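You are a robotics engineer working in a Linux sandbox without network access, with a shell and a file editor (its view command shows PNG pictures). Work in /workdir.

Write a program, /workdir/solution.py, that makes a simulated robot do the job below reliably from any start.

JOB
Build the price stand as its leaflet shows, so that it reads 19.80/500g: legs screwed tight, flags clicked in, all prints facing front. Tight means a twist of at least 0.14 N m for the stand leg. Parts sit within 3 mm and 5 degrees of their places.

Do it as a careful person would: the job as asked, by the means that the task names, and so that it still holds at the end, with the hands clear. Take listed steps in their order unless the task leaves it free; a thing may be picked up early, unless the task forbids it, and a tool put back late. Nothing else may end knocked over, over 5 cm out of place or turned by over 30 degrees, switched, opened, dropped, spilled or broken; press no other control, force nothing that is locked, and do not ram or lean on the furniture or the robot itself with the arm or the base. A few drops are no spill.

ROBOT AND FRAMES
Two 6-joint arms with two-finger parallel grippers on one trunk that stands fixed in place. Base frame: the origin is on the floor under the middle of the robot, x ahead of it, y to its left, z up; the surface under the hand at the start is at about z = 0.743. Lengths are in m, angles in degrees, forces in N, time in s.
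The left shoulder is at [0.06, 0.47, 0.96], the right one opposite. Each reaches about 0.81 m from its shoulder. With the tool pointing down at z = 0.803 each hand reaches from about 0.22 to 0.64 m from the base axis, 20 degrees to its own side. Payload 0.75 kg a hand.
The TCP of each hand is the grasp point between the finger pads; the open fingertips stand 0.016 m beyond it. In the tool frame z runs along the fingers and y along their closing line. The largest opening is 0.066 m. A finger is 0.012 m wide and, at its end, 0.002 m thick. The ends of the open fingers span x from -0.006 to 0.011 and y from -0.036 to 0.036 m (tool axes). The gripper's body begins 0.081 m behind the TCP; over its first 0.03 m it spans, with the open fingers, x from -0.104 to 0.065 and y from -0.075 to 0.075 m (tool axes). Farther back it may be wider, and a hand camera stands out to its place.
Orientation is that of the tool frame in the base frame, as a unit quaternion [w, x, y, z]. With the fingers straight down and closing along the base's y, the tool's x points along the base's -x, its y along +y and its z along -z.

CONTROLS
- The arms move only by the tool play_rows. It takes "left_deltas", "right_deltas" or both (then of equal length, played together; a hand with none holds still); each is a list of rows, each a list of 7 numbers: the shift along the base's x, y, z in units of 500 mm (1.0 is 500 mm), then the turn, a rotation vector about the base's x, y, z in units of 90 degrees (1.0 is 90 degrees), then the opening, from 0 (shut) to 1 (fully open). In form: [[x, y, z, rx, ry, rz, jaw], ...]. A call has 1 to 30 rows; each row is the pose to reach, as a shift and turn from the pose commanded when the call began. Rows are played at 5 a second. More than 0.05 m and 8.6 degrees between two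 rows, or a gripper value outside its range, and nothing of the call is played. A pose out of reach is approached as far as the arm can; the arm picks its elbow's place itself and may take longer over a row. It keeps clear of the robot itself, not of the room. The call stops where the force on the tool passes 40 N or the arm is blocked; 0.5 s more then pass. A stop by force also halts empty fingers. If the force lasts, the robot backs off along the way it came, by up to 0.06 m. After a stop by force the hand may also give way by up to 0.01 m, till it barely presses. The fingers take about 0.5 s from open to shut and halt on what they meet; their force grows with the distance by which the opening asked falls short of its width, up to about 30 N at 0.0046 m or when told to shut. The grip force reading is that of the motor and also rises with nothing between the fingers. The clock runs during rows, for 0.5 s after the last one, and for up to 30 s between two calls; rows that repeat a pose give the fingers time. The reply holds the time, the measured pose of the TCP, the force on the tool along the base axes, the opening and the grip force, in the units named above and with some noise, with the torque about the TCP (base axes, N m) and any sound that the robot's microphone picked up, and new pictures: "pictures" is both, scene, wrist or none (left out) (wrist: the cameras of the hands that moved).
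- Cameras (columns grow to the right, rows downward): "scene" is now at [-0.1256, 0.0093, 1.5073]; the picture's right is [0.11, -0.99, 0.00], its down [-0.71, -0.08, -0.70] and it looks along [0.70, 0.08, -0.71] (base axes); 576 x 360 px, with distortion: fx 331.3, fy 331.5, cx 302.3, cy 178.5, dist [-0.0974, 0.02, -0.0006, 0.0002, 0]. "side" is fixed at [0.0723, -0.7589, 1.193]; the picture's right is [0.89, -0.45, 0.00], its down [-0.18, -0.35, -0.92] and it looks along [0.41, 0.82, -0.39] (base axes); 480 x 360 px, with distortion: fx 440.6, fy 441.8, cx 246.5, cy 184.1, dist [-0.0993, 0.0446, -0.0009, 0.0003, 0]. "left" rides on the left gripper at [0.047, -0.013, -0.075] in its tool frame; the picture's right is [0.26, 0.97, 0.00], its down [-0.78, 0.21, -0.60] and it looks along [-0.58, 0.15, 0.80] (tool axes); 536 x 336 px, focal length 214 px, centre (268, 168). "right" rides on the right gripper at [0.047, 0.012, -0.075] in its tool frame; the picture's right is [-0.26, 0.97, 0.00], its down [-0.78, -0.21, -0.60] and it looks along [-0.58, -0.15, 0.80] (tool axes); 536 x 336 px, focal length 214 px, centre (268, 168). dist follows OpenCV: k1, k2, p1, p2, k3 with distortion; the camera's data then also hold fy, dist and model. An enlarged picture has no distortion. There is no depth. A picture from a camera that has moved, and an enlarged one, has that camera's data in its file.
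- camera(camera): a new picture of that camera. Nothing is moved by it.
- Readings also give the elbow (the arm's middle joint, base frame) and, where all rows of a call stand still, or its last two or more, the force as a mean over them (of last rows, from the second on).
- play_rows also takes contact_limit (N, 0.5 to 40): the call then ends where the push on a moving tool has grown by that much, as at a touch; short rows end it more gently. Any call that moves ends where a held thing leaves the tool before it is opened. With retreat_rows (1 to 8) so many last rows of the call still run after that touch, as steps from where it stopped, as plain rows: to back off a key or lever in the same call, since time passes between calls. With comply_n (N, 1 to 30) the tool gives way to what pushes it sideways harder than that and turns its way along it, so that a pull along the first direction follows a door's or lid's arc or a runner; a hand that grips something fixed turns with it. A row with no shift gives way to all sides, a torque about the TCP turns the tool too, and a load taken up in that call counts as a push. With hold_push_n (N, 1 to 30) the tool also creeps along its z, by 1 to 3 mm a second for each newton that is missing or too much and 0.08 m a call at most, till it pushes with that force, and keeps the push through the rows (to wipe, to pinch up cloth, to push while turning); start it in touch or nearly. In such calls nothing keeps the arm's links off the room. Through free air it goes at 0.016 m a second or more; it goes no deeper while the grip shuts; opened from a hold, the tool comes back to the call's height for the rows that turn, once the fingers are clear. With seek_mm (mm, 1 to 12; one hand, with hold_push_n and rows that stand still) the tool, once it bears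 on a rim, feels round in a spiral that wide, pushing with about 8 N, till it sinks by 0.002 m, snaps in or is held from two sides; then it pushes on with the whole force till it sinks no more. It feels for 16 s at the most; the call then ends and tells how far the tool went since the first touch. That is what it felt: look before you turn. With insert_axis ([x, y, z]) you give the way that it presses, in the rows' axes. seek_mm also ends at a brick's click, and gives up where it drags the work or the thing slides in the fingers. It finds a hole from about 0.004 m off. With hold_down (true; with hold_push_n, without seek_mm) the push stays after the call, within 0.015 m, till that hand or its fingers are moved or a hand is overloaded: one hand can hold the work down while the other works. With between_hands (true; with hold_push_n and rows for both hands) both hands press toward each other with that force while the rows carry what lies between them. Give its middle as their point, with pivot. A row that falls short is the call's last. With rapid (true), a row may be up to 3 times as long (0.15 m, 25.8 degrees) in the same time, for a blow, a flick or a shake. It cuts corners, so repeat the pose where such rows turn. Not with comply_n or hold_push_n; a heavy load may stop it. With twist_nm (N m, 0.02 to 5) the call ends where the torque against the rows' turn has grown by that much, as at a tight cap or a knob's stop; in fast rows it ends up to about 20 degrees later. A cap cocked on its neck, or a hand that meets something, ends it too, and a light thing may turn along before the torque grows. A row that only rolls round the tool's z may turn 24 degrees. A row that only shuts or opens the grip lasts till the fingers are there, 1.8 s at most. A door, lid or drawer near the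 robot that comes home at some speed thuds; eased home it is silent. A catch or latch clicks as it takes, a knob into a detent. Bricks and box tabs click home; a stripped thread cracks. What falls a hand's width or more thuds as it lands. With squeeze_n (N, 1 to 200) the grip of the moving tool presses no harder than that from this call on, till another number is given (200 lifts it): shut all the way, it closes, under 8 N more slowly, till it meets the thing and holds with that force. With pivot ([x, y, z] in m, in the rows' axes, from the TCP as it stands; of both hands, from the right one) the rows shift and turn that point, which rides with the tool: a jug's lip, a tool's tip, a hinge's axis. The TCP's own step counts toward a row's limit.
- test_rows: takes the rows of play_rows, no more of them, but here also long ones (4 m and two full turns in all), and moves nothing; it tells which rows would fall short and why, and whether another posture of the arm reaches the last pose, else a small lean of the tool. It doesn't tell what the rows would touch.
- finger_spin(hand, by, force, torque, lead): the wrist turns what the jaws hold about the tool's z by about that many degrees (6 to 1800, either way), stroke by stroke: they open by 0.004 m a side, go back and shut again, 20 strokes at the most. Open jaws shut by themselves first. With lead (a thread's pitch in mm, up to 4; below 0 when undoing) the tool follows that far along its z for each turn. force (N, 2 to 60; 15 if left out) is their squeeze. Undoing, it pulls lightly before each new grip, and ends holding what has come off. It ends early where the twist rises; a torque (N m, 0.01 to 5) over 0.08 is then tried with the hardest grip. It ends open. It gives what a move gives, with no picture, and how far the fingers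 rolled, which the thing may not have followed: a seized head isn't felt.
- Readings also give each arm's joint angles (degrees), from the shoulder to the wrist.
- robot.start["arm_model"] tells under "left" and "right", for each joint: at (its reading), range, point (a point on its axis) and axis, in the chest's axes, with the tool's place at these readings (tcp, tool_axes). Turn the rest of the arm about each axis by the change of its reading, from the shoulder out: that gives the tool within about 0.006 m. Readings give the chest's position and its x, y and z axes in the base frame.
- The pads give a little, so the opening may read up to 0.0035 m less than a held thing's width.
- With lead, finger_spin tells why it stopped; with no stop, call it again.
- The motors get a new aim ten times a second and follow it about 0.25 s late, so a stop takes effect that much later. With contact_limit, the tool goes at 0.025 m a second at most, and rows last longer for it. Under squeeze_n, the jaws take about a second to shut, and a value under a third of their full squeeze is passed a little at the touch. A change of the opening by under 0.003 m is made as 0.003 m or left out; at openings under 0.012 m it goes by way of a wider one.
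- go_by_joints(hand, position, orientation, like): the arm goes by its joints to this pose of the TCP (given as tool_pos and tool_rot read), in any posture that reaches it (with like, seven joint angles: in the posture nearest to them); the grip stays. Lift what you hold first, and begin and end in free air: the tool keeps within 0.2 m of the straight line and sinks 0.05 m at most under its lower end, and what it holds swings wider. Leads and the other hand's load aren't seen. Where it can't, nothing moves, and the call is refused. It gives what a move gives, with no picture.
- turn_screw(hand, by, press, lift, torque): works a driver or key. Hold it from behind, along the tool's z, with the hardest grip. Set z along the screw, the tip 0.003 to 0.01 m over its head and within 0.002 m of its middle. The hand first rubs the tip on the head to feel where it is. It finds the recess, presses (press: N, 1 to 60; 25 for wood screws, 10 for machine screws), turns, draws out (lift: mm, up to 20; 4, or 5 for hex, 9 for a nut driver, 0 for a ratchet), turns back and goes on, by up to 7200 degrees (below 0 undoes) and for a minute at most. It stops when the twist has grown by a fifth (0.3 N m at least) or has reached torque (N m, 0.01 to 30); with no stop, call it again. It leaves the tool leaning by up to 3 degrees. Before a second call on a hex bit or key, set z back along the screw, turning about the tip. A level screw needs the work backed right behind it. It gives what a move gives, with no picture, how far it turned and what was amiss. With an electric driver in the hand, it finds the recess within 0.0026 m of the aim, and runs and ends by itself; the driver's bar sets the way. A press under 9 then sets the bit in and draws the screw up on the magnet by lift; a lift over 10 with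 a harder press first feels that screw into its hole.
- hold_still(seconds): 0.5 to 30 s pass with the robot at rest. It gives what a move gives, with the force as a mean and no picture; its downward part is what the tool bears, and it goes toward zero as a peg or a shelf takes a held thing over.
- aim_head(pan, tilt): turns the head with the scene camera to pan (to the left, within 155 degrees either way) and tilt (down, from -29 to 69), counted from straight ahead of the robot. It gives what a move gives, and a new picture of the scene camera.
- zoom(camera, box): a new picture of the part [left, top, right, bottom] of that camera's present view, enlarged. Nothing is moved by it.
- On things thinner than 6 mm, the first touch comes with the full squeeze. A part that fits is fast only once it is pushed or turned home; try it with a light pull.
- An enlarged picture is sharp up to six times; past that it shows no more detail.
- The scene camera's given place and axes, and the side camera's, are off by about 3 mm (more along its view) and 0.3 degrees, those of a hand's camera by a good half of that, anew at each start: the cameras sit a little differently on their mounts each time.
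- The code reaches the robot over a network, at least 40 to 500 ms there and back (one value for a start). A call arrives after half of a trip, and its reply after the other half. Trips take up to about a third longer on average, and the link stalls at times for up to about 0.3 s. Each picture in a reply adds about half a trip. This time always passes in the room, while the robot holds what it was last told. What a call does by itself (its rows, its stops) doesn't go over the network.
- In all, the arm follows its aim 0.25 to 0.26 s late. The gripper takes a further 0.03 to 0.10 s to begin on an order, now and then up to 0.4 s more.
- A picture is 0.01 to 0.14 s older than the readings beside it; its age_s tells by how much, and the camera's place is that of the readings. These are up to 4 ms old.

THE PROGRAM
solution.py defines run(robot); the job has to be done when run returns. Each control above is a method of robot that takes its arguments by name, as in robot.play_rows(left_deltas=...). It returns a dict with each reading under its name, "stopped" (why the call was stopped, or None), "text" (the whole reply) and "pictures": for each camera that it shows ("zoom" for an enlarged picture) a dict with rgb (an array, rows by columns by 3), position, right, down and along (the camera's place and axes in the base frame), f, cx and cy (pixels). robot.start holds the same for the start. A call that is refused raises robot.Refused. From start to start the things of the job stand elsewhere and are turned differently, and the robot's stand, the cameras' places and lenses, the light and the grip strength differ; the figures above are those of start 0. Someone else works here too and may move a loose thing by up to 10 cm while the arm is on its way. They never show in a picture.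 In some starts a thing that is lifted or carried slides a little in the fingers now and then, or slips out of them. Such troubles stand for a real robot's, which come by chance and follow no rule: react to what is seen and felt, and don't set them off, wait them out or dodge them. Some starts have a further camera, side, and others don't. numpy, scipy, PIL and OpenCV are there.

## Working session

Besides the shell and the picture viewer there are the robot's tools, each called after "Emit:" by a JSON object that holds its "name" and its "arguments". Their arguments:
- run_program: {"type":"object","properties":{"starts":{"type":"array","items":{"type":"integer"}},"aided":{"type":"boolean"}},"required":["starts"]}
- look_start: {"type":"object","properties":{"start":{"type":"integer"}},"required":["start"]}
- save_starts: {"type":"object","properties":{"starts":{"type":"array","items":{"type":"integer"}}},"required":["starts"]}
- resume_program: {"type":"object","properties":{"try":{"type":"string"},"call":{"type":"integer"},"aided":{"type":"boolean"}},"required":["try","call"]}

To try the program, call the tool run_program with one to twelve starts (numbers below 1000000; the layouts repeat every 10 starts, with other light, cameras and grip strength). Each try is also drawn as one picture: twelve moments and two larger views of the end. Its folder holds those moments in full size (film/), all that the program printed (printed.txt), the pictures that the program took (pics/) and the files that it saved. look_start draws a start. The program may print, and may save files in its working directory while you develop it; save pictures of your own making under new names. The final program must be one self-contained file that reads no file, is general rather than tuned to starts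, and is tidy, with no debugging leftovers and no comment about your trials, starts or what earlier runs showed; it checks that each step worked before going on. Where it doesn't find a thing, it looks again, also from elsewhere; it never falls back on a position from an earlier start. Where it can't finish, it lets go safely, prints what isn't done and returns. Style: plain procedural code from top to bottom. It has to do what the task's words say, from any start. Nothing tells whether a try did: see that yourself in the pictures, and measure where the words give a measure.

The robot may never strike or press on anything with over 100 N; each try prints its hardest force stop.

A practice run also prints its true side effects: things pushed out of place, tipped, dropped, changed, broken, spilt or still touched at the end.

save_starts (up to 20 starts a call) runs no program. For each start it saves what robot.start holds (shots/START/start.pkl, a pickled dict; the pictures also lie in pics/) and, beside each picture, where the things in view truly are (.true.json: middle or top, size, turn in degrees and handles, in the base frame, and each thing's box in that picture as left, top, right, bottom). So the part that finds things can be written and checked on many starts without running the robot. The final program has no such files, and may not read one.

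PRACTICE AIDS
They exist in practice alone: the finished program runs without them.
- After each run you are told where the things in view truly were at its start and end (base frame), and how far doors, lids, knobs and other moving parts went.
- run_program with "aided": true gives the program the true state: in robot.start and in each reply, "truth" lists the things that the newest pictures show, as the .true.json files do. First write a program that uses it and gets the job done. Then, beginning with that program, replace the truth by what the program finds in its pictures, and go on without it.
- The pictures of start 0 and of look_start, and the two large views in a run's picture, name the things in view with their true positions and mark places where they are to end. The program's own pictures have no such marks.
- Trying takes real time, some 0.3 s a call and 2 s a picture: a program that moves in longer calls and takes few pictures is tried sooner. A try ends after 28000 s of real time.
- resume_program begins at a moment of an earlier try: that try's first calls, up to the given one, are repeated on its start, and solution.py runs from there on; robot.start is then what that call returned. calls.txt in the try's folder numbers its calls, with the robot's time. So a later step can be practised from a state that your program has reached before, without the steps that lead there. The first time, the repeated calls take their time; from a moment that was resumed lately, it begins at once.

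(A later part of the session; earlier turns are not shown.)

```bash
cd /workdir && cat src/p5.py
```

```text
# ---------------------------------------------------------------------------- finding things

COUNTS = {"card": 1, "star": 1, "round": 1, "rail": 1, "foot": 1,
          "tile44": 1, "tile30": 8, "tile16": 1, "leg": 2}
BONUS = {"lying": 0.0, "leaning": -0.1, "perched": 0.0, "propped": -0.05}
LEAST_MARK = {"card": 1.15, "star": 1.42, "round": 1.42}
WORK_AREA = np.array([(x, y, 0.0) for x in (-235, 270) for y in (-370, 370)])


def outline_of(shape):
    """Some of the edge samples of a shape, with its turned parts taken as prisms."""
    edges = [shape["edges"]]
    for x, y, profile in shape["lathes"]:
        for (r0, z0), (r1, z1) in zip(profile, profile[1:]):
            for a in np.arange(12 if z1 - z0 > 3 else 0) * 30:
                out, n1, n2 = rot(np.outer((a + np.array([0, -15, 15])) * DEG, EZ)) @ EX
                edges.append(line((x, y, z0) + r0 * out, (x, y, z1) + r1 * out, n1, n2))
    edges = np.vstack(edges)
    edges = edges[(edges[:, 6:9] * edges[:, 9:]).sum(1) < 0.99]
    return edges[::len(edges) // (280 if shape["lathes"] else 80)]


OUTLINES = {kind: outline_of(shape) for kind, shape in SHAPES.items()}


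def tint(view, colour):
    """How far each pixel has a colour, from 0 to 1."""
    r, g, b = np.moveaxis(view["tones"] ** 2, 2, 0)
    most = np.maximum(r, g)
    u, v = (g - b) / most, (r - g) / most
    tests = {"yellow": (u - 0.8 * v - 0.25, v + 0.14, 0.33 - v),
             "orange": (u - 0.18, v - 0.33, 0.75 - v), "red": (v - 0.65, 0.18 - u),
             "green": (u - 0.3, -v - 0.48), "steel": (0 * u - 0.02, 0.1 - np.hypot(u, v) / 2),
             "dark": (0.62 - most / np.median(most), 0.25 - np.abs(u), 0.25 - np.abs(v))}
    return np.clip(0.5 + np.min(tests[colour], 0) / 0.1, 0, 1)


def open_pixels(view, names):
    """The pixels that show neither the robot nor the named parts."""
    mask = np.ones(view["rgb"].shape[:2], np.float32)
    for name in names:
        for box in shape_of(name)["boxes"] + np.tile([-1, 1], 3):
            points = [(x, y, z) for x in box[:2] for y in box[2:4] for z in box[4:]]
            pixels, depth = project(view, apply(where(name), points))
            if depth.min() > 10:
                cv2.fillConvexPoly(mask, cv2.convexHull(np.int32(pixels.round())), 0)
    middles, radii = view["balls"]
    for pixel, depth, radius in zip(*project(view, middles), radii):
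        if depth > radius + 15:
            cv2.circle(mask, np.int32(pixel).tolist(), int(view["f"] * 1.2 * radius / depth), 0, -1)
    return mask


def outline_scores(view, kind, T, layers, blur):
    """How well the outlines of a part at these poses lie on edges and enclose its colour."""
    edges, scores = OUTLINES[kind], []
    points, n1, n2 = edges[:, :3], edges[:, 6:9], edges[:, 9:]
    sharp = (n1 * n2).sum(1) < 0.8
    for T in np.array_split(T, len(T) // 2000 + 1):
        eye = apply(inv(T), view["T"][:3, 3])
        one, two = (eye @ n.T > (points * n).sum(1) for n in (n1, n2))
        i, j = np.nonzero((one != two) | (one & sharp))
        on, along, inside = (project(view, apply(T, points + d)[i, j])[0]
                             for d in (0, edges[:, 3:6], -2 * (n1 + n2)))
        within, beyond = (sample(layers, p, cv2.BORDER_CONSTANT) for p in (inside, 2 * on - inside))
        value = edge_agreement(view, on, unit(along - on), blur) + within[:, 0]
        value -= 0.5 * beyond[:, 0] * (one != two)[i, j]
        scores.append(np.bincount(i, within[:, 1] * value, len(T))
                      / np.bincount(i, 0.75 * within[:, 1] + 0.25, len(T)))
    return np.concatenate(scores)


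def terrain(points, names):
    """The height of the table, or of the named parts, under each point."""
    heights = np.full(len(points), TABLE_TOP)
    for T, half in solids([name for name in parts if name not in names]):
        over = (np.abs(apply(T, points)[:, :2]) < half[:2]).all(1)
        heights[over] = np.maximum(heights[over], inv(T)[2, 3] + half[2])
    return heights


def lying_poses(kind):
    """The ways a loose part can rest over the origin, and whether each is a leaning one."""
    tilts = {"leg": (0, 96.6), "foot": (0,), "rail": (0, 90), "card": (0, 90, 20, 45, 70),
             "star": (0, 92), "round": (0, 92)}.get(kind, (0, 90, 25, 45, 65))
    ways = [(turn(EY, tilt * DEG), "leaning" if 0 < tilt < 90 else "lying",
             360 if tilt % 90 else 180) for tilt in tilts]
    ways += [(turn(EX, 90 * DEG), "lying", 180)] * kind.startswith("tile")
    if kind == "rail" and known("foot"):
        ways += [(turn(EX, slope * DEG), "propped", 360) for slope in (3, 8)]
    shape, poses = SHAPES[kind], []
    for T, rest, span in ways:
        T = T @ pose(-shape["centre"])
        T = up(-apply(T, shape["edges"][:, :3])[:, 2].min()) @ T
        step = 15 if shape["radius"] < 60 else 6
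        poses += [(turn(EZ, a * DEG) @ T, rest) for a in range(0, span, step)]
    return poses


def seats(kind):
    """The holders that a kind of part can sit in, as the parts they belong to and poses there."""
    if kind.startswith("tile"):
        places = [("board", (x, y, 29)) for x, y in RACK_SLOTS]
        places += [("rail", (POCKET_X, y, RAIL_TOP - POCKET_DEPTH + 28))
                   for y, width in POCKETS.values() if width >= int(kind[4:])]
    elif kind in ("star", "round"):
        places = [(parent, (x, s * y, z)) for s in (-1, 1)
                  for parent, x, y, z in (("board", -125, 60, 16),
                                          ("rail", 0, HOLE_Y, RAIL_TOP + 1))]
    else:
        places = {"card": [("board", (140, 0, 1)), ("rail", (SLOT_X, 0, RAIL_TOP - SLOT_DEPTH))],
                  "leg": [("foot", (0, y, FOOT_TOP + 4)) for y in (-STUD_Y, STUD_Y)],
                  "rail": [("foot", (0, 0, FOOT_TOP + LEG_SHOULDER))], "foot": []}[kind]
    yaws = np.arange(0, 180, 12) if kind in ("star", "round") else (0,)
    return [(parent, pose(p) @ turn(EZ, a * DEG)) for parent, p in places for a in yaws
            if known(parent) and (parent != "rail" or parts["rail"]["seated"])]


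def perches():
    """The poses of a rail that lies on top of one leg's peg or of both, instead of over them."""
    rise, yaws = LEG_TOP - LEG_SHOULDER, turn(EZ, np.array([-6, -3, 0, 3, 6]) * DEG)
    ways = [pose((0, y, 0)) @ yaws @ turn(EX, -rise / (2 * y)) @ pose((0, -y, 0))
            for y in (-STUD_Y, STUD_Y)]
    ways += [pose((x, y, rise)) @ yaws for x in range(-12, 13, 6) for y in range(-30, 31, 10)]
    return where("foot") @ up(FOOT_TOP + LEG_SHOULDER) @ np.vstack(ways)


def heart_of(kind):
    """The point in the midst of a part's colour."""
    return np.array((0, 0, 112.0)) if kind in ("star", "round") else SHAPES[kind]["centre"]


def candidates(view, kind, aim, reach):
    """The best different poses for a part that shows within a reach of a point in the view."""
    shape, layers, scale = SHAPES[kind], layers_for(view, kind), pixels_per_mm(view, aim)
    step = max(3, shape["radius"] / 12)
    grid = np.meshgrid(*(np.arange(a, b, step) for a, b in WORK_AREA[::3, :2].T), 0)
    grid = np.reshape(grid, (3, -1)).T
    grid[:, 2] = terrain(grid, ["board"] + ["foot"] * known("foot"))
    raised = np.c_[grid[:, :2], terrain(grid, ["rail"] * known("rail"))]
    grid = np.vstack([grid, raised[raised[:, 2] > grid[:, 2]]])
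    ray = unit(aim - view["T"][:3, 3])
    grid = grid[np.linalg.norm(np.cross(grid - aim, ray), axis=1) < reach + shape["radius"]]
    busy = 5 * scale * np.linalg.norm(edge_field(view, 0), axis=2) * layers[..., 1]
    seeds = cv2.GaussianBlur(busy if kind == "leg" else layers[..., 0], (0, 0), 3 * scale)
    poses = [where(parent) @ T for parent, T in seats(kind)]
    rests = [parent for parent, _ in seats(kind)]
    if kind == "rail" and known("foot"):
        poses += list(perches())
        rests += ["perched"] * (len(poses) - len(rests))
    for T, rest in lying_poses(kind):
        pixels = project(view, grid + apply(T, heart_of(kind)))[0]
        shows = sample(seeds, pixels, cv2.BORDER_CONSTANT) > 0.4
        poses += list(pose(grid[shows]) @ T)
        rests += [rest] * shows.sum()
    poses, rests = np.reshape(poses, (-1, 4, 4)), np.array(rests)
    near = np.linalg.norm(np.cross(apply(poses, heart_of(kind)) - aim, ray), axis=1) < reach
    if not near.any():
        return []
    poses, rests = poses[near], rests[near]
    scores = outline_scores(view, kind, poses, layers, round(max(1, step * scale / 2.5), 1))
    scores += np.array([BONUS.get(rest, 0.25) for rest in rests]) * (0.3 if kind == "leg" else 1)
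    scores += 0.012 * np.minimum(terrain(apply(poses, shape["centre"]), ["board"]), 0)
    order, best = np.argsort(-scores)[:8000], []
    poses, rests, scores = poses[order], rests[order], scores[order]
    hearts, axes = apply(poses, heart_of(kind)), np.abs(poses[:, :3, :3])
    left = np.ones(len(order), bool)
    while left.any() and len(best) < 80:
        k = left.argmax()
        best.append(dict(kind=kind, T=poses[k], score=scores[k], rest=str(rests[k]),
                         heart=hearts[k]))
        left &= ((np.linalg.norm(hearts - hearts[k], axis=1) > 4 * step) | (rests != rests[k])
                 | ((np.abs(axes - axes[k]).max((1, 2)) > 0.4) & (reach < 200)))
    return best


def plainly_seated(guess):
    return guess["rest"] not in BONUS and guess["score"] > 1.25


def layers_for(view, kind):
    """For each pixel, whether it has a kind's colour and whether it is still to be explained."""
    grounds = [name for name in ("board", "rail", "foot") if known(name)]
    covers = [name for name in parts if known(name) and name not in grounds]
    free = open_pixels(view, covers + ["rail"] * (kind == "foot" and known("rail")))
    if kind == "leg":
        for name in grounds:
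            edges = seen_edges(view, shape_of(name), where(name), [], 3000, False)
            for pixel in project(view, edges[:, :3])[0]:
                cv2.circle(free, np.int32(pixel.round()).tolist(), 2, 0, -1)
    return np.dstack([tint(view, SHAPES[kind]["colour"]) * free, free]).astype(np.float32)


def settle(view, guess):
    """Refines a candidate in a close view. Returns it with its fit and a mark of its worth."""
    kind, T, shape = guess["kind"], guess["T"], SHAPES[guess["kind"]]
    centre, layers, boxes = apply(T, shape["centre"]), layers_for(view, kind), screens()
    size, loose = max(3, shape["radius"] / 15), guess["rest"] in BONUS
    spread = LOOSE * {"lying": (size, size, 0.6, 0.8, 0.8, 8 if size < 4 else 3),
                      "propped": (8, 8, 3, 2.5, 4, 3),
                      "perched": (4, 4, 1, 1, 4, 2)}.get(guess["rest"], (4, 4, 2, 10, 10, 10))
    prior = doubt("board" if loose else guess["rest"], view["camera"], centre)
    prior += np.diag(spread ** 2) if loose else spread_at(centre, 1.5 * PLAY[kind], heel(kind, T))

    def score(d, cov):
        blur = power_of_two(pixels_per_mm(view, centre) * np.sqrt(cov[0, 0]) / 3)
        return (outline_scores(view, kind, twist(d, centre) @ T, layers, blur)
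                - 0.004 * (d @ np.linalg.inv(prior) * d).sum(1))

    if loose:
        d = search(score, np.zeros(6), prior, 4, 150)
        T, centre = twist(d, centre) @ T, centre + d[:3]
        prior = np.diag(np.minimum(spread, LOOSE * (1, 1, 1, 3, 3, 2)) ** 2)
    fit = fit_edges([view], shape, T, centre, prior, boxes)
    if fit is None or (loose and overlap(kind, fit["T"], boxes) > 4):
        return None
    outline = outline_scores(view, kind, fit["T"][None], layers, 1.0)[0]
    hull = cv2.convexHull(np.float32(project(view, apply(fit["T"], shape["corners"]))[0]))
    mark = fit["support"] + outline / (1.2 if kind == "leg" else 2) + BONUS.get(guess["rest"], 0.2)
    return dict(guess, fit=fit, spread=spread, outline=outline, mark=mark,
                area=cv2.contourArea(hull), faces=rail_faces(view, fit["T"]) if kind == "rail" else 0)


def rail_ways(guess):
    """A guess at the rail turned end for end and, where it may have fallen, on each of its sides."""
    shape, T = SHAPES["rail"], guess["T"]
    sides = 4 if guess["rest"] in ("lying", "propped") and known("foot") else 1
    for roll in np.arange(sides) * np.pi / 2:
        for yaw in (0, np.pi):
            way = T @ twist(np.r_[0, 0, 0, yaw * EZ], shape["centre"])
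            way = way @ twist(np.r_[0, 0, 0, roll * EY], shape["centre"])
            before, after = (apply(each, shape["corners"])[:, 2].min() for each in (T, way))
            yield dict(guess, T=up(before - after) @ way)


def rail_faces(view, T):
    """How far a view shows the rail's openings and its white print where pose T has them."""
    shape, eye, mark = SHAPES["rail"], view["T"][:3, 3], 0
    rims = shape["edges"][(shape["edges"][:, 6:9] * shape["edges"][:, 9:]).sum(1) > 0.99]
    rims = seen_edges(view, dict(shape, edges=rims), T, screens("rail"))
    if len(rims) > 8:
        shifts = nearest_edges(view, *edge_lines(view, rims, eye)[:2], 1.2)[0]
        mark += 2 * (np.abs(shifts) < 1.2).mean() - 1
    points = apply(T, [(-19.5, y, z) for y in range(-30, 31) for z in range(10, 25)])
    pixels = project(view, points)[0]
    shows = in_frame(view, pixels) & ~hidden(points, eye, screens("rail"), view["balls"])
    if shows.mean() > 0.4 and unit(apply(inv(T), eye))[0] < -0.2:
        dark, light = np.percentile(sample(view["tones"], pixels[shows]).min(1), (25, 93))
        mark += np.clip(4 * (light / dark - 1.3), -1, 1)
    return mark


def overlap(kind, T, boxes):
    """How deep a part at pose T would reach into the boxes."""
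    points = apply(T, OUTLINES[kind][:, :3])
    return max((half - np.abs(apply(B, points))).min(1).max() for B, half in boxes)


def missing(kind):
    return COUNTS[kind] - sum(part["kind"] == kind and not part["lost"] for part in parts.values())


def find_in(view, kinds, aim):
    """Looks for the missing parts of these kinds in a view, and at each likely spot closely."""
    def best_first(view, aim, reach):
        guesses = [g for kind in kinds if missing(kind) for g in candidates(view, kind, aim, reach)]
        return sorted(guesses, key=lambda g: -g["score"] - plainly_seated(g))

    camera, tried, failures = view["camera"], [], 0
    for spot in best_first(view, aim, 1000):
        kind, shape = spot["kind"], SHAPES[spot["kind"]]
        pixel = project(view, spot["heart"][None])[0]
        reach = 0.6 * shape["radius"]
        apart = reach * pixels_per_mm(view, spot["heart"])
        if any(np.linalg.norm(pixel - old) < apart for old in tried):
            continue
        faint = spot["score"] < (0.25 if kind == "leg" else 0.5)
        if failures > 7 or faint or not any(map(missing, kinds)):
            break
        if tried and sample(layers_for(view, kind), pixel)[0, 1] < 0.5 and kind != "leg":
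            continue
        tried.append(pixel)
        region = round_about(apply(spot["T"], shape["centre"]), shape["radius"] + 15)
        close = snap(camera, box_round(camera, region))
        rivals = best_first(close, spot["heart"], reach)
        sorts = [(g["kind"], g["rest"]) for g in rivals]
        rivals = [g for k, g in enumerate(rivals) if k < 3
                  or (g["score"] > rivals[0]["score"] - 0.35 and sorts[k] not in sorts[:k])]
        if kind == "rail":
            rivals = [way for g in rivals for way in rail_ways(g)]
        rivals = [r for r in (settle(close, g) for g in rivals) if r]
        best = max(rivals, default=None, key=lambda r: r["mark"] + 0.3 * (
            np.log(r["area"]) + plainly_seated(r) + r["faces"]))
        if (best and best["fit"]["support"] > 0.65 and best["mark"] > LEAST_MARK.get(kind, 1.25)
                and (best["outline"] > 0.85 or not best["kind"].startswith("tile"))):
            adopt(close, best)
        else:
            failures += 1


def adopt(view, find):
    """Enters a find among the parts, under the first name of its kind that is free."""
    kind, fit, rest = find["kind"], find["fit"], find["rest"]
    names = [kind] if COUNTS[kind] == 1 else [f"{kind} {k}" for k in range(COUNTS[kind])]
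    name = next(name for name in names if name not in parts or parts[name]["lost"])
    ways = [np.eye(4), turn(EZ, np.pi)] if kind in ("foot", "card", "star", "round") else []
    about = max(ways, key=lambda way: front_mark(view, name, fit["T"] @ way), default=np.eye(4))
    T = fit["T"] @ about
    if kind == "foot":
        flat = pose(T[:3, 3] * (1, 1, 0)) @ turn(EZ, np.arctan2(T[1, 0], T[0, 0]))
        put_part(name, kind, flat, 5 * SLIDING)
    else:
        put_part(name, kind, T, find["spread"])
    if rest not in BONUS:
        pin_down(name, rest, inv(where(rest)) @ find["T"] @ about, True)
    parts[name].update({"prints": np.zeros((len(TILES), 4)), "failed grasps": [],
                        "failed places": []})
    absorb(name, view["camera"], middle(name), inv(view["T"]) @ T, fit["info"], fit["pull"])
    read_tile(view, name, T)


def front_mark(view, name, T):
    """How well a view bears out that a part's front is where pose T has it."""
    if name == "foot":
        return T[:3, 0] @ (where(name)[:3, 0] if name in parts else EX)
    facing = -np.sign(apply(inv(T), view["T"][:3, 3])[0])
    if name == "card":
        return facing
    points = [(-2.5 * facing, y, z) for y in range(-12, 13) for z in range(104, 121)]
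    colours = sample(view["rgb"], project(view, apply(T, points))[0])
    return facing * ((colours.min(1) > 0.7 * colours.max(1)).mean() - 0.08)


# ---------------------------------------------------------------------------- reading the tiles
# Each tile gathers evidence for every print and for each of the four ways round that it can be.

TILES = {"yuan": "Y", "one": "1", "nine": "9", "point": ".", "eight": "8", "zero": "0",
         "weight": "/500g", "three": "3", "five": "5", "seven": "7"}
FLIPS = [np.eye(4)] + [turn(axis, np.pi) for axis in (EX, EY, EZ)]
FACES = ((pose((-5, 0, 0), np.c_[-EY, EZ, -EX]), 56), (pose((0, 0, 28), np.c_[-EY, EX, EZ]), 10))
YUAN = np.array([[(-9, 21), (0, 7.5)], [(9, 21), (0, 7.5)], [(0, 7.5), (0, -10)],
                 [(-6.5, 5), (6.5, 5)], [(-6.5, -2.3), (6.5, -2.3)]])
# The large digits are strokes between the corners of a seven-segment figure.
DIGITS = {"1": "gh", "9": "dcabfe", "8": "abfeacd", "0": "abfea", "3": "abdcdfe", "5": "bacdfe",
          "7": "abf"}
NODES = dict(a=(-9.2, 23.5), b=(9.2, 23.5), c=(-9.2, 7.1), d=(9.2, 7.1), e=(-9.2, -9.3),
             f=(9.2, -9.3), g=(0, 23.5), h=(0, -9.3))


def tile_kind(tile):
    return f"tile{POCKETS.get(tile, (0, 30))[1]}"


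ROWS = {kind: [k for k, tile in enumerate(TILES) if tile_kind(tile) == kind]
        for kind in map(tile_kind, TILES)}


def draw_print(tile, height):
    """The ink on a tile's front or on its top end, at two cells a mm."""
    text, front = TILES[tile], height > 10
    ink = np.zeros((10 * height, 10 * int(tile_kind(tile)[4:])), np.uint8)

    def draw(strokes, width):
        pixels = np.array(strokes) * (10, -10) + np.array(ink.shape[::-1]) / 2
        cv2.polylines(ink, np.int32(pixels), False, 255, int(10 * width))

    if text == "Y":
        draw(YUAN if front else 0.21 * (YUAN - (0, 5.5)), 3.2 if front else 1.0)
    elif text == ".":
        draw([[(0, -5 * front)] * 2], 8.5 if front else 3.8)
    elif front and text in DIGITS:
        draw([[NODES[node] for node in DIGITS[text]]], 4.7)
    elif text == "1":
        draw([[(-1.6, 2), (0.2, 3.1), (0.2, -3.1), (-1.8, -3.1), (2, -3.1)]], 1.2)
    else:
        page = cv2.putText(np.zeros((200, 600), np.uint8), text if front else text.strip("/"),
                           (20, 120), cv2.FONT_HERSHEY_SIMPLEX, 3, 255, 13)
        x, y, w, h = cv2.boundingRect(page)
        size = (310, 110) if front else (200, 70) if len(text) > 1 else (49, 74)
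        top, left = (ink.shape[0] - size[1]) // 2, (ink.shape[1] - size[0]) // 2
        ink[top:top + size[1], left:left + size[0]] = cv2.resize(page[y:y + h, x:x + w], size)
    return cv2.resize(np.float32(ink) / 255, None, fx=0.2, fy=0.2, interpolation=cv2.INTER_AREA)


PRINTS = {(tile, height): draw_print(tile, height) for tile in TILES for _, height in FACES}


def ink_edges(tile):
    """The outlines of the strokes on a tile's front; small lettering is left out."""
    ink, face = np.uint8(cv2.resize(PRINTS[tile, 56], None, fx=5, fy=5) > 0.5), FACES[0][0]
    edges = [np.zeros((0, 12))]
    contours = cv2.findContours(ink, cv2.RETR_LIST, cv2.CHAIN_APPROX_NONE)[0]
    for contour in contours if tile != "weight" else ():
        places = (contour[::10, 0] + 0.5 - np.array(ink.shape[::-1]) / 2) / (10, -10)
        points = apply(face, np.c_[places, np.zeros(len(places))])
        along = unit(np.roll(points, 1, 0) - np.roll(points, -1, 0))
        edges.append(np.c_[points, along, np.tile(face[:3, 2], (len(points), 2))])
    return np.vstack(edges)


INK = {tile: ink_edges(tile) for tile in TILES}


def best_reading(name):
    """The likeliest print of a tile and way round, and by how much it leads the next best."""
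    rows = ROWS[parts[name]["kind"]]
    evidence = parts[name]["prints"][rows]
    row, flip = np.unravel_index(evidence.argmax(), evidence.shape)
    return list(TILES)[rows[row]], FLIPS[flip], np.diff(np.sort(evidence, None))[-1]


def printed_shape(name):
    """The shape of a part; that of a tile that has been read takes in the edges of its print."""
    shape = shape_of(name)
    if name.startswith("tile"):
        tile, flip, lead = best_reading(name)
        if lead > 4:
            ink = (INK[tile].reshape(-1, 3) @ flip[:3, :3]).reshape(-1, 12)
            shape = dict(shape, edges=np.vstack([shape["edges"], ink]))
    return shape


def face_costs(view, name, face, height):
    """How badly a face fits a blank and each print; None if the view does not show it."""
    kind, eye = parts[name]["kind"], view["T"][:3, 3]
    width, facing = int(kind[4:]), unit(apply(inv(face), eye))[2]
    if facing < 0.2:
        return None
    v, u = np.mgrid[height / 2 - 0.25:-height / 2:-0.5, 0.25 - width / 2:width / 2:0.5]
    points = apply(face, np.c_[u.ravel(), v.ravel(), 0 * u.ravel()])
    pixels = project(view, points)[0].reshape(u.shape + (2,))
    covered = hidden(points, eye, screens(name), view["balls"], 1).reshape(u.shape)
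    shows = ~covered & in_frame(view, pixels)
    shows = np.float32(shows & (np.abs(u) < width / 2 - 1) & (np.abs(v) < height / 2 - 0.7))
    green = sample(view["tones"], pixels)[..., 1] ** 2
    kernel = np.ones((1, 17) if height == 10 else (17, 17), np.uint8)
    ink = shows * (1 - green / cv2.morphologyEx(green, cv2.MORPH_CLOSE, kernel))
    blur = np.hypot(0.5, 1.2 / np.linalg.norm(pixels[(0, 1), (1, 0)] - pixels[0, 0], axis=1))
    blank = (ink ** 2).sum() + 0.06 ** 2 * ink.size
    costs = np.full(len(TILES), blank)
    for k, tile in enumerate(TILES):
        if tile_kind(tile) == kind:
            glyph = cv2.GaussianBlur(PRINTS[tile, height], (0, 0), blur[0], sigmaY=blur[1])
            cross, energy = (cv2.matchTemplate(np.pad(a, 3), b, cv2.TM_CCORR)
                             for a, b in ((ink, glyph), (shows, glyph ** 2)))
            gain = np.clip(cross / (energy + 1e-6), min(facing, 0.45), 0.9)
            costs[k] += (gain ** 2 * energy - 2 * gain * cross).min()
    return blank, costs


def read_tile(view, name, T):
    """Adds what a view shows of a tile's faces to its evidence."""
    if not name.startswith("tile") or best_reading(name)[2] > 40:
        return
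    for face, height in FACES:
        seen = [face_costs(view, name, T @ flip @ face, height) for flip in FLIPS]
        if any(seen):
            blank = next(blank for blank, _ in filter(None, seen))
            costs = np.transpose([own[1] if own else np.full(len(TILES), blank) for own in seen])
            parts[name]["prints"] -= np.minimum(8 * (costs / costs.min() - 1), 10)


def tile_named(tile):
    """The part that is likeliest to be a tile, turned the way round that its prints show."""
    names = [name for name in parts if parts[name]["kind"] == tile_kind(tile) and known(name)]
    rows = ROWS[tile_kind(tile)]
    table = np.reshape([parts[name]["prints"][rows].max(1) for name in names], (-1, len(rows)))
    for i, j in zip(*linear_sum_assignment(table, maximize=True)):
        if list(TILES)[rows[j]] == tile:
            part, at, cov = parts[names[i]], nodes[names[i]]["at"], state["cov"]
            flip = (part["prints"][rows[j]] + (0.5, 0, 0, 0)).argmax()
            part["prints"] = part["prints"][:, np.arange(4) ^ flip]
            nodes[names[i]]["T"] = nodes[names[i]]["T"] @ FLIPS[flip]
            cov[at] = adjoint(FLIPS[flip]) @ cov[at]
            cov[:, at] = cov[:, at] @ adjoint(FLIPS[flip]).T
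            return names[i]
    return None
```

```bash
cd /workdir && sed -n 1,380p src/p6.py
```

```text
# ---------------------------------------------------------------------------- looking round

SEARCH_ORDER = (["card"], ["star"], ["round"], ["rail"], ["foot"], ["tile44", "tile30", "tile16"],
                ["leg"])
# Points for a hand's camera to look at, each with the directions to look from.
VANTAGES = (((0, 170, 0), ((-0.1, 0.1, 1), (-0.4, 0.3, 1))),
            ((0, -170, 0), ((-0.1, -0.1, 1), (-0.4, -0.3, 1))),
            ((190, 0, 0), ((0.1, 0.3, 1), (0, 0.6, 1), (0, 0, 1), (-0.2, 0.9, 1))),
            ((190, 0, 0), ((0.1, -0.3, 1), (0, -0.6, 1), (-0.2, -0.9, 1))),
            ((0, 0, 0), ((0.3, 0.5, 1), (0.3, -0.5, 1), (0, 0.7, 1), (0, -0.7, 1))),
            ((-120, 0, 0), ((0.3, 0, 1), (0, 0, 1))),
            ((100, 290, 0), ((0, 0, 1), (-0.3, 0, 1))), ((100, -290, 0), ((0, 0, 1), (-0.3, 0, 1))))


def round_about(point, radius):
    return point + radius * np.vstack([np.eye(3), -np.eye(3)])


def look(camera, points, most=6.0, last=None):
    return track_all(snap(camera, box_round(camera, points, most)), last)


def inspect(name, hand):
    """Looks at a part with the head and a hand. False if they show that it is not there."""
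    points = round_about(middle(name), shape_of(name)["radius"] + 12)
    looks = [look(camera, points, 4, name) for camera in ("scene", hand + " camera")]
    return max((supports[name] for supports in looks if name in supports), default=1) > 0.55


def aim_head(point):
    """Turns the head to a point that is given in the robot's base frame."""
    way = point - 1000 * np.array(state["lens"]["scene"]["position"])
    reply = note(state["robot"].aim_head(pan=float(np.arctan2(way[1], way[0]) / DEG),
                                         tilt=float(np.arctan2(-way[2], np.hypot(*way[:2])) / DEG)))
    note_fixed_camera("scene", reply["pictures"]["scene"])


def find_board(near):
    """Looks for the board round a point of the base frame and ties the robot's base to it."""
    before = where("base")
    add_node("base", "board", np.eye(4))
    aim_head(near)
    view = snap("scene", (0, 0) + state["lens"]["scene"]["rgb"].shape[1::-1])
    edges = SHAPES["board"]["edges"]
    edges = edges[(edges[:, 8] > 0.9) & (edges[:, 2] < 13)][::30]

    def score(d, cov):
        T = pose(d[:, :3], rot(d[:, 3:]))
        on, along = (project(view, apply(T, edges[:, :3] + k * edges[:, 3:6]))[0] for k in (0, 1))
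        return edge_agreement(view, on, unit(along - on), 2.0 if cov is None else 1.0).mean(1)

    grid = np.meshgrid(np.arange(-135, 180, 9), np.arange(-270, 270, 9), 0, 0, 0,
                       np.arange(-15, 16, 2.5))
    grid = np.reshape(grid, (6, -1)).T * LOOSE + np.r_[near, 0, 0, 0]
    scores = np.concatenate([score(d, None) for d in np.array_split(grid, 20)])
    cov = np.diag((LOOSE * (6, 6, 6, 0, 0, 1.2)) ** 2)
    tries = np.array([search(score, grid[k], cov, 4, 100) for k in np.argsort(-scores)[:12]])
    d = tries[score(tries, cov).argmax()]
    add_node("base", "board", inv(pose(d[:3], rot(d[3:]))))
    loosen("base", LOOSE * (8, 8, 4, 0.05, 0.05, 1), np.eye(4))
    view["balls"] = robot_balls()
    fit = track(view, "board")
    if not fit or fit["support"] < 0.6:
        nodes["base"]["T"] = before
        return False
    for x in (-90, 90):
        for y in (-140, 140):
            track(snap("scene", box_round("scene", round_about(np.array([x, y, 0]), 130))), "board")
    return True


def look_from(point, directions, distance=290):
    """Takes a free hand's camera to where it sees a point clear of its fingers."""
    options, boxes = [], obstacles()
    for hand in (hand for hand in HANDS if not arms[hand]["held"]):
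        for k, direction in enumerate(unit(np.array(directions, float))):
            across = unit(np.cross(direction, (0.3, 1, 0.1)))
            axes = np.c_[across, np.cross(across, direction), -direction]
            eye = pose(point + distance * direction, axes)
            eyes = eye @ turn(EZ, np.arange(0, 360, 15) * DEG) @ turn(EX, -14 * DEG)
            tools = eyes @ inv(nodes[hand + " camera"]["T"])
            q = joints_at(hand, tools)
            fine = joint_room(q) > 3 * DEG
            if fine.any():
                room = clearance(hand, q[fine], tool_balls(hand, 10), boxes, False)
                effort = np.abs(q[fine] - arms[hand]["q"]).sum(1) / 8
                cost = k + effort - SIDE[hand] * point[1] / 200
                options += [(c, hand, T) for c, T, r in zip(cost, tools[fine], room) if r > 25]
    for _, hand, T in sorted(options, key=lambda option: option[0])[:4]:
        make_room(hand)
        arms[hand]["jaw"] = 0.0
        if travel(hand, T):
            return hand + " camera"
    return None


def all_in_place():
    """Looks over the board and its loose parts with the head, and marks those that have gone."""
    view = snap("scene", box_round("scene", WORK_AREA))
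    fit = track(view, "board")
    if fit and fit["count"] > 100 and fit["support"] < 0.5:
        state["search"] = True
        return False
    for name in [name for name in parts if known(name) and not held(name)
                 and (parent_of(name) == "board" or name == "rail")]:
        still = np.diag((0.3 * SLIDING) ** 2)
        fit = fit_edges([view], printed_shape(name), where(name), middle(name), still,
                        screens(name))
        if fit and fit["support"] < 0.7:
            if look("scene", corners(name), 5, name).get(name, 1) < 0.5:
                lose(name)
    return not state["search"]


def lose(name):
    """Notes that a part is not where it was thought to be, and has to be looked for."""
    if held(name):
        arms[parent_of(name)]["held"] = None
        drop_part(name)
    else:
        parts[name]["lost"] = True
    state["search"] = True


def survey(least=0):
    """Looks for all missing parts: with the head, and then with the hands from other places."""
    for hand in HANDS:
        park(hand)
    fit = track(snap("scene", box_round("scene", WORK_AREA)), "board")
    if not fit or fit["support"] < 0.6:
        find_board(inv(where("base"))[:3, 3])
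    all_in_place()
    views = [("scene", WORK_AREA.mean(0), WORK_AREA)] * any(map(missing, COUNTS))
    for k in range(len(VANTAGES) + 1):
        for camera, point, region in views:
            view = snap(camera, box_round(camera, region))
            track_all(view)
            for kinds in SEARCH_ORDER:
                find_in(view, kinds, point)
        if k == len(VANTAGES) or (k >= least and not any(map(missing, COUNTS))):
            break
        point = np.array(VANTAGES[k][0], float)
        camera = look_from(point, VANTAGES[k][1])
        views = [(camera, point, round_about(point, 170))] * bool(camera)
    state["search"] = False


# ---------------------------------------------------------------------------- taking and putting

LEAST_HOLD = 1.5


def holds(name):
    """Tells whether a part is still gripped as it was, and gives it up for lost if not. One that
    still hangs in the fingers by a thinner bit is let go low over where it came from."""
    hand, part = parent_of(name), parts[name]
    if arms[hand]["opening"] >= max(part["width"] - 6, LEAST_HOLD):
        return True
    if arms[hand]["opening"] >= LEAST_HOLD:
        parent, place, _ = part["came from"]
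        travel(hand, up(25) @ where(parent) @ place @ inv(nodes[name]["T"]))
        set_jaw(hand, part["width"] + 2 * FINGER_GAP)
        slide(hand, where(hand) @ up(-BACK_OFF), 8)
    lose(name)
    return False


def shut_on(name, hand, width, grasp, square):
    """Shuts the fingers. A part that they meet swings from the grasp's angle to the square one."""
    arm, shift = arms[hand], (inv(where(hand)) @ where(name) @ grasp)[:3, 3] * (1, 0, 1)
    set_jaw(hand, 0)
    if not max(width - 4.5, LEAST_HOLD) < arm["opening"] < width + 6:
        set_jaw(hand, width + 2 * FINGER_GAP + 4)
        lose(name)
        return False
    part = parts[name]
    part.update({"width": width, "came from": (parent_of(name), nodes[name]["T"], part["seated"])})
    put_part(name, part["kind"], where(hand) @ pose(shift) @ inv(square),
             LOOSE * (1.5, 0.6, 1.5, 2, 4, 2), hand, where(hand) @ pose(FINGERTIP))
    arm.update(held=name, aim=None)
    return True


def grip(name, step, still_right=lambda: True):
    """Brings a hand's fingers round a part, looking on the way, and shuts them on it."""
    hand, arm, start = step["hand"], arms[step["hand"]], where(name)
    grasp, square = inv(start) @ step["tool"], inv(start) @ step["square"]

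    def tool(back):
        return where(name) @ grasp @ up(-back)

    def still_good():
        if not inspect(name, hand):
            lose(name)
        if not known(name) or not still_right() or angle(inv(start) @ where(name)) > 1:
            return False
        way, balls = joints_at(hand, tool(np.array([0, 8, 16, 30]))), tool_balls(hand, arm["jaw"])
        return (joint_room(way).min() > -3 * DEG
                and clearance(hand, way, balls, obstacles([name]), False).min() > -1.5)

    def move_to(back):
        return advance(hand, tool(back)) and still_good()

    def correct(back, tolerance):
        return miss_of(hand, tool(back)) < tolerance or move_to(back)

    parts[name]["failed grasps"].append((hand, step["tool"]))
    make_room(hand)
    arm["jaw"] = min(step["width"] + 2 * FINGER_GAP, FULL_OPENING)
    if not travel(hand, tool(BACK_OFF)) or not all_in_place():
        return False
    if (still_good() and correct(BACK_OFF, 4.5) and move_to(16) and correct(16, 4.5)
            and move_to(0) and correct(0, 1.4)
            and shut_on(name, hand, step["width"], grasp, square)):
        return True
    slide(hand, where(hand) @ up((inv(where(hand)) @ step["tool"])[2, 3] - BACK_OFF), 8)
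    return False


def way_out(name):
    """The least shift after which a gripped part can rise without lifting what juts out over it."""
    hand, (parent, place, seated) = parent_of(name), parts[name]["came from"]
    points = apply(where(parent) @ place, OUTLINES[parts[name]["kind"]][:, :3])

    def way(shift):
        return np.vstack([np.linspace(0, shift, 4), np.linspace(shift, shift + LIFT * EZ, 6)])

    def part_passes(shift):
        depths = np.array([(half - np.abs(apply(T, points + way(shift)[:, None]))).min(2).max(1)
                           for T, half in solids([name])])
        return (depths <= np.maximum(depths[:, :1] + 1, -3.5)).all()

    def hand_passes(shift):
        q = joints_at(hand, pose(way(shift)) @ where(hand))
        if joint_room(q).min() < -3 * DEG:
            return False
        room = clearance(hand, q, tool_balls(hand, arms[hand]["opening"]), obstacles([name]), False)
        return room.min() > min(room[0] - 0.5, 0.3)

    none, bearings = np.zeros(3), rot(np.outer(np.arange(0, 360, 30) * DEG, EZ)) @ EX
    lengths = () if seated or part_passes(none) else range(8, 49, 8)
    shifts = (length * bearing + EZ for length in lengths for bearing in bearings)
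    return next((shift for shift in shifts if part_passes(shift) and hand_passes(shift)), none)


def take(name, step, still_right):
    """Grips a part and lifts it; a part that does not come is let go again."""
    hand = step["hand"]
    if not grip(name, step, still_right):
        return False
    start, shift = where(hand), way_out(name)
    if shift.any():
        slide(hand, pose(shift) @ start, 3)
    slide(hand, pose(shift + LIFT * EZ) @ start)
    if not holds(name):
        return False
    if where(hand)[2, 3] < start[2, 3] + LIFT / 2:
        slide(hand, start, free=False)
        let_go(name, *parts[name]["came from"])
        return False
    parts[name]["failed grasps"] = []
    inspect(name, hand)
    return True


def best_alike(name, goal):
    """Of the poses that are as good as the goal, the one that suits the holding hand best."""
    hand, options = parent_of(name), alike(parts[name]["kind"], goal)
    widths, leeway = np.outer((parts[name]["width"], HELD_LEEWAY), np.ones(len(options)))
    costs = stance_costs(hand, options @ inv(nodes[name]["T"]), widths, leeway, obstacles([name]))
    return options[costs.argmin()]


def guard_rail(hand):
    """Holds shut fingers just over the end tile on a hand's own side, so that the rail cannot tip
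    off its legs when the other hand pushes on its far end."""
    tile, angles = part_for("yuan" if hand == "left" else "weight"), np.arange(-60, 61, 10) * DEG
    leans = pose(R=rot([(x, y, 0) for x in angles for y in angles]))[:, None]
    ways = (leans @ turn(EY, np.pi) @ turn(EZ, np.arange(0, 360, 30) * DEG)).reshape(-1, 4, 4)
    spot = pose((POCKET_X, 100 * SIDE[hand], RAIL_TOP - POCKET_DEPTH + 56 + GUARD_GAP))
    ways = spot @ up(5 * np.abs(ways[:, 2, 0])) @ ways @ pose(-FINGERTIP)
    shut, leeway = np.outer((-2 * FINGER_GAP, 0), np.ones(len(ways)))
    costs = stance_costs(hand, where("rail") @ ways, shut, leeway, obstacles([tile]))
    way, arms[hand]["jaw"] = ways[costs.argmin()], 0.0
    if np.isfinite(costs.min()) and travel(hand, where("rail") @ way @ up(-BACK_OFF)):
        for back in (16, 0):
            look(hand + " camera", round_about(apply(where("rail"), spot[:3, 3]), 70), 4)
            slide(hand, where("rail") @ way @ up(-back))


def put(name, parent, place, depth):
    """Lowers the held part into its place, which lies so deep under a rim, and lets it go."""
    hand, end = parent_of(name), shape_of(name)["corners"][::2]
    parts[name]["failed places"].append(where(parent) @ place)
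    place = inv(where(parent)) @ best_alike(name, where(parent) @ place)

    def tool(height):
        return where(parent) @ up(height) @ place @ inv(nodes[name]["T"])

    def offset():
        return (apply(inv(where(parent)) @ where(name), end) - apply(place, end)).mean(0)

    def watch():
        """Looks how the part lies in the fingers and over its place. False if it is gone."""
        if name not in parts or not holds(name):
            return False
        loosen(name, LOOSE * (0.2, 0, 0.2, 0, 0.4, 0), where(hand) @ pose(FINGERTIP))
        spot = apply(where(parent) @ up(depth) @ place, end)
        points = np.vstack([round_about(spot.mean(0), 35), spot, corners(name)])
        for camera in ("scene", hand + " camera"):
            look(camera, points, 5, name)
        return True

    def lower(height, reach):
        """Goes down to a height over the place, and feels round if something bears the part."""
        slide(hand, tool(height), 3, free=False)
        if depth and holds(name) and offset()[2] > max(height + 3.5, 3.5):
            turns, radii = np.arange(18) * np.pi / 4, np.r_[np.linspace(0.5, reach, 16), 1, 0]
            ring = pose(np.c_[radii * np.cos(turns), radii * np.sin(turns), 0 * radii])
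            postures = trimmed(hand, ring @ tool(offset()[2] - 5))
            if joint_room(postures).min() > -4 * DEG:
                follow(hand, postures, free=False)
            if parent != "board":
                loosen("foot", 0.5 * SLIDING)
        return name in parts and holds(name) and offset()[2] < max(height + 4, 4)

    make_room(hand)
    arrived = travel(hand, tool(depth + 20))
    if not holds(name) or not arrived or not all_in_place() or not watch():
        return False
    if parent == "rail" and SIDE[hand] * place[1, 3] > HOLE_Y - 5 and not arms[OTHER[hand]]["held"]:
        guard_rail(OTHER[hand])
    for attempt in range(6 if depth else 2):
        for k in range(3):
            if not slide(hand, tool(depth + 3), 5, hop=5 * (k + attempt > 0)) or not watch():
                return False
            if np.hypot(*offset()[:2]) < (0.9 if depth else 3):
                break
        stages = (depth - 7, -3) if depth else (-2,)
        down = all(lower(height, 2 + attempt / 3) for height in stages)
        if not watch():
            slide(hand, where(hand) @ up(-BACK_OFF), 8)
            return False
        if down and offset()[2] < 4:
            parts[name]["failed places"] = []
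            let_go(name, parent, place, depth > 0)
            return True
    slide(hand, tool(depth + 20))
    return False


def let_go(name, parent, place, seated):
    """Stops pushing, opens the fingers and backs off; then looks whether the part has stayed."""
    hand, arm = parent_of(name), arms[parent_of(name)]
    send({hand: [command_for(hand, stance(hand))]})
    pin_down(name, parent, place, seated)
    if parent != "board":
        loosen("foot", 0.3 * SLIDING)
    arm["held"] = None
    set_jaw(hand, parts[name]["width"] + 2 * FINGER_GAP + 12 * (name == "card"))
    slide(hand, where(hand) @ up(-BACK_OFF), 8)
    if not inspect(name, hand):
        lose(name)


def put_back(name):
    """For want of a better place, puts a part where it came from, or else down on the board."""
    hand, (parent, place, seated) = parent_of(name), parts[name]["came from"]
    end = heel(parts[name]["kind"], where(parent) @ place)[:3, 3]
    depth = max(terrain(end[None], [parent])[0] - end[2], 6) if seated else 0
    for _ in range(3):
        if held(name) and state["search"]:
            survey()
        if held(name):
            put(name, parent, place, depth)
    if held(name) and middle(name)[2] > 150:
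        travel(hand, pose((-120, 150 * SIDE[hand], 220) - middle(name)) @ where(hand))
    if held(name):
        ends, others = corners(name), [other for other in parts if not held(other)]
        points = np.vstack([ends, (ends[:, None] + ends).reshape(-1, 3) / 2])
```

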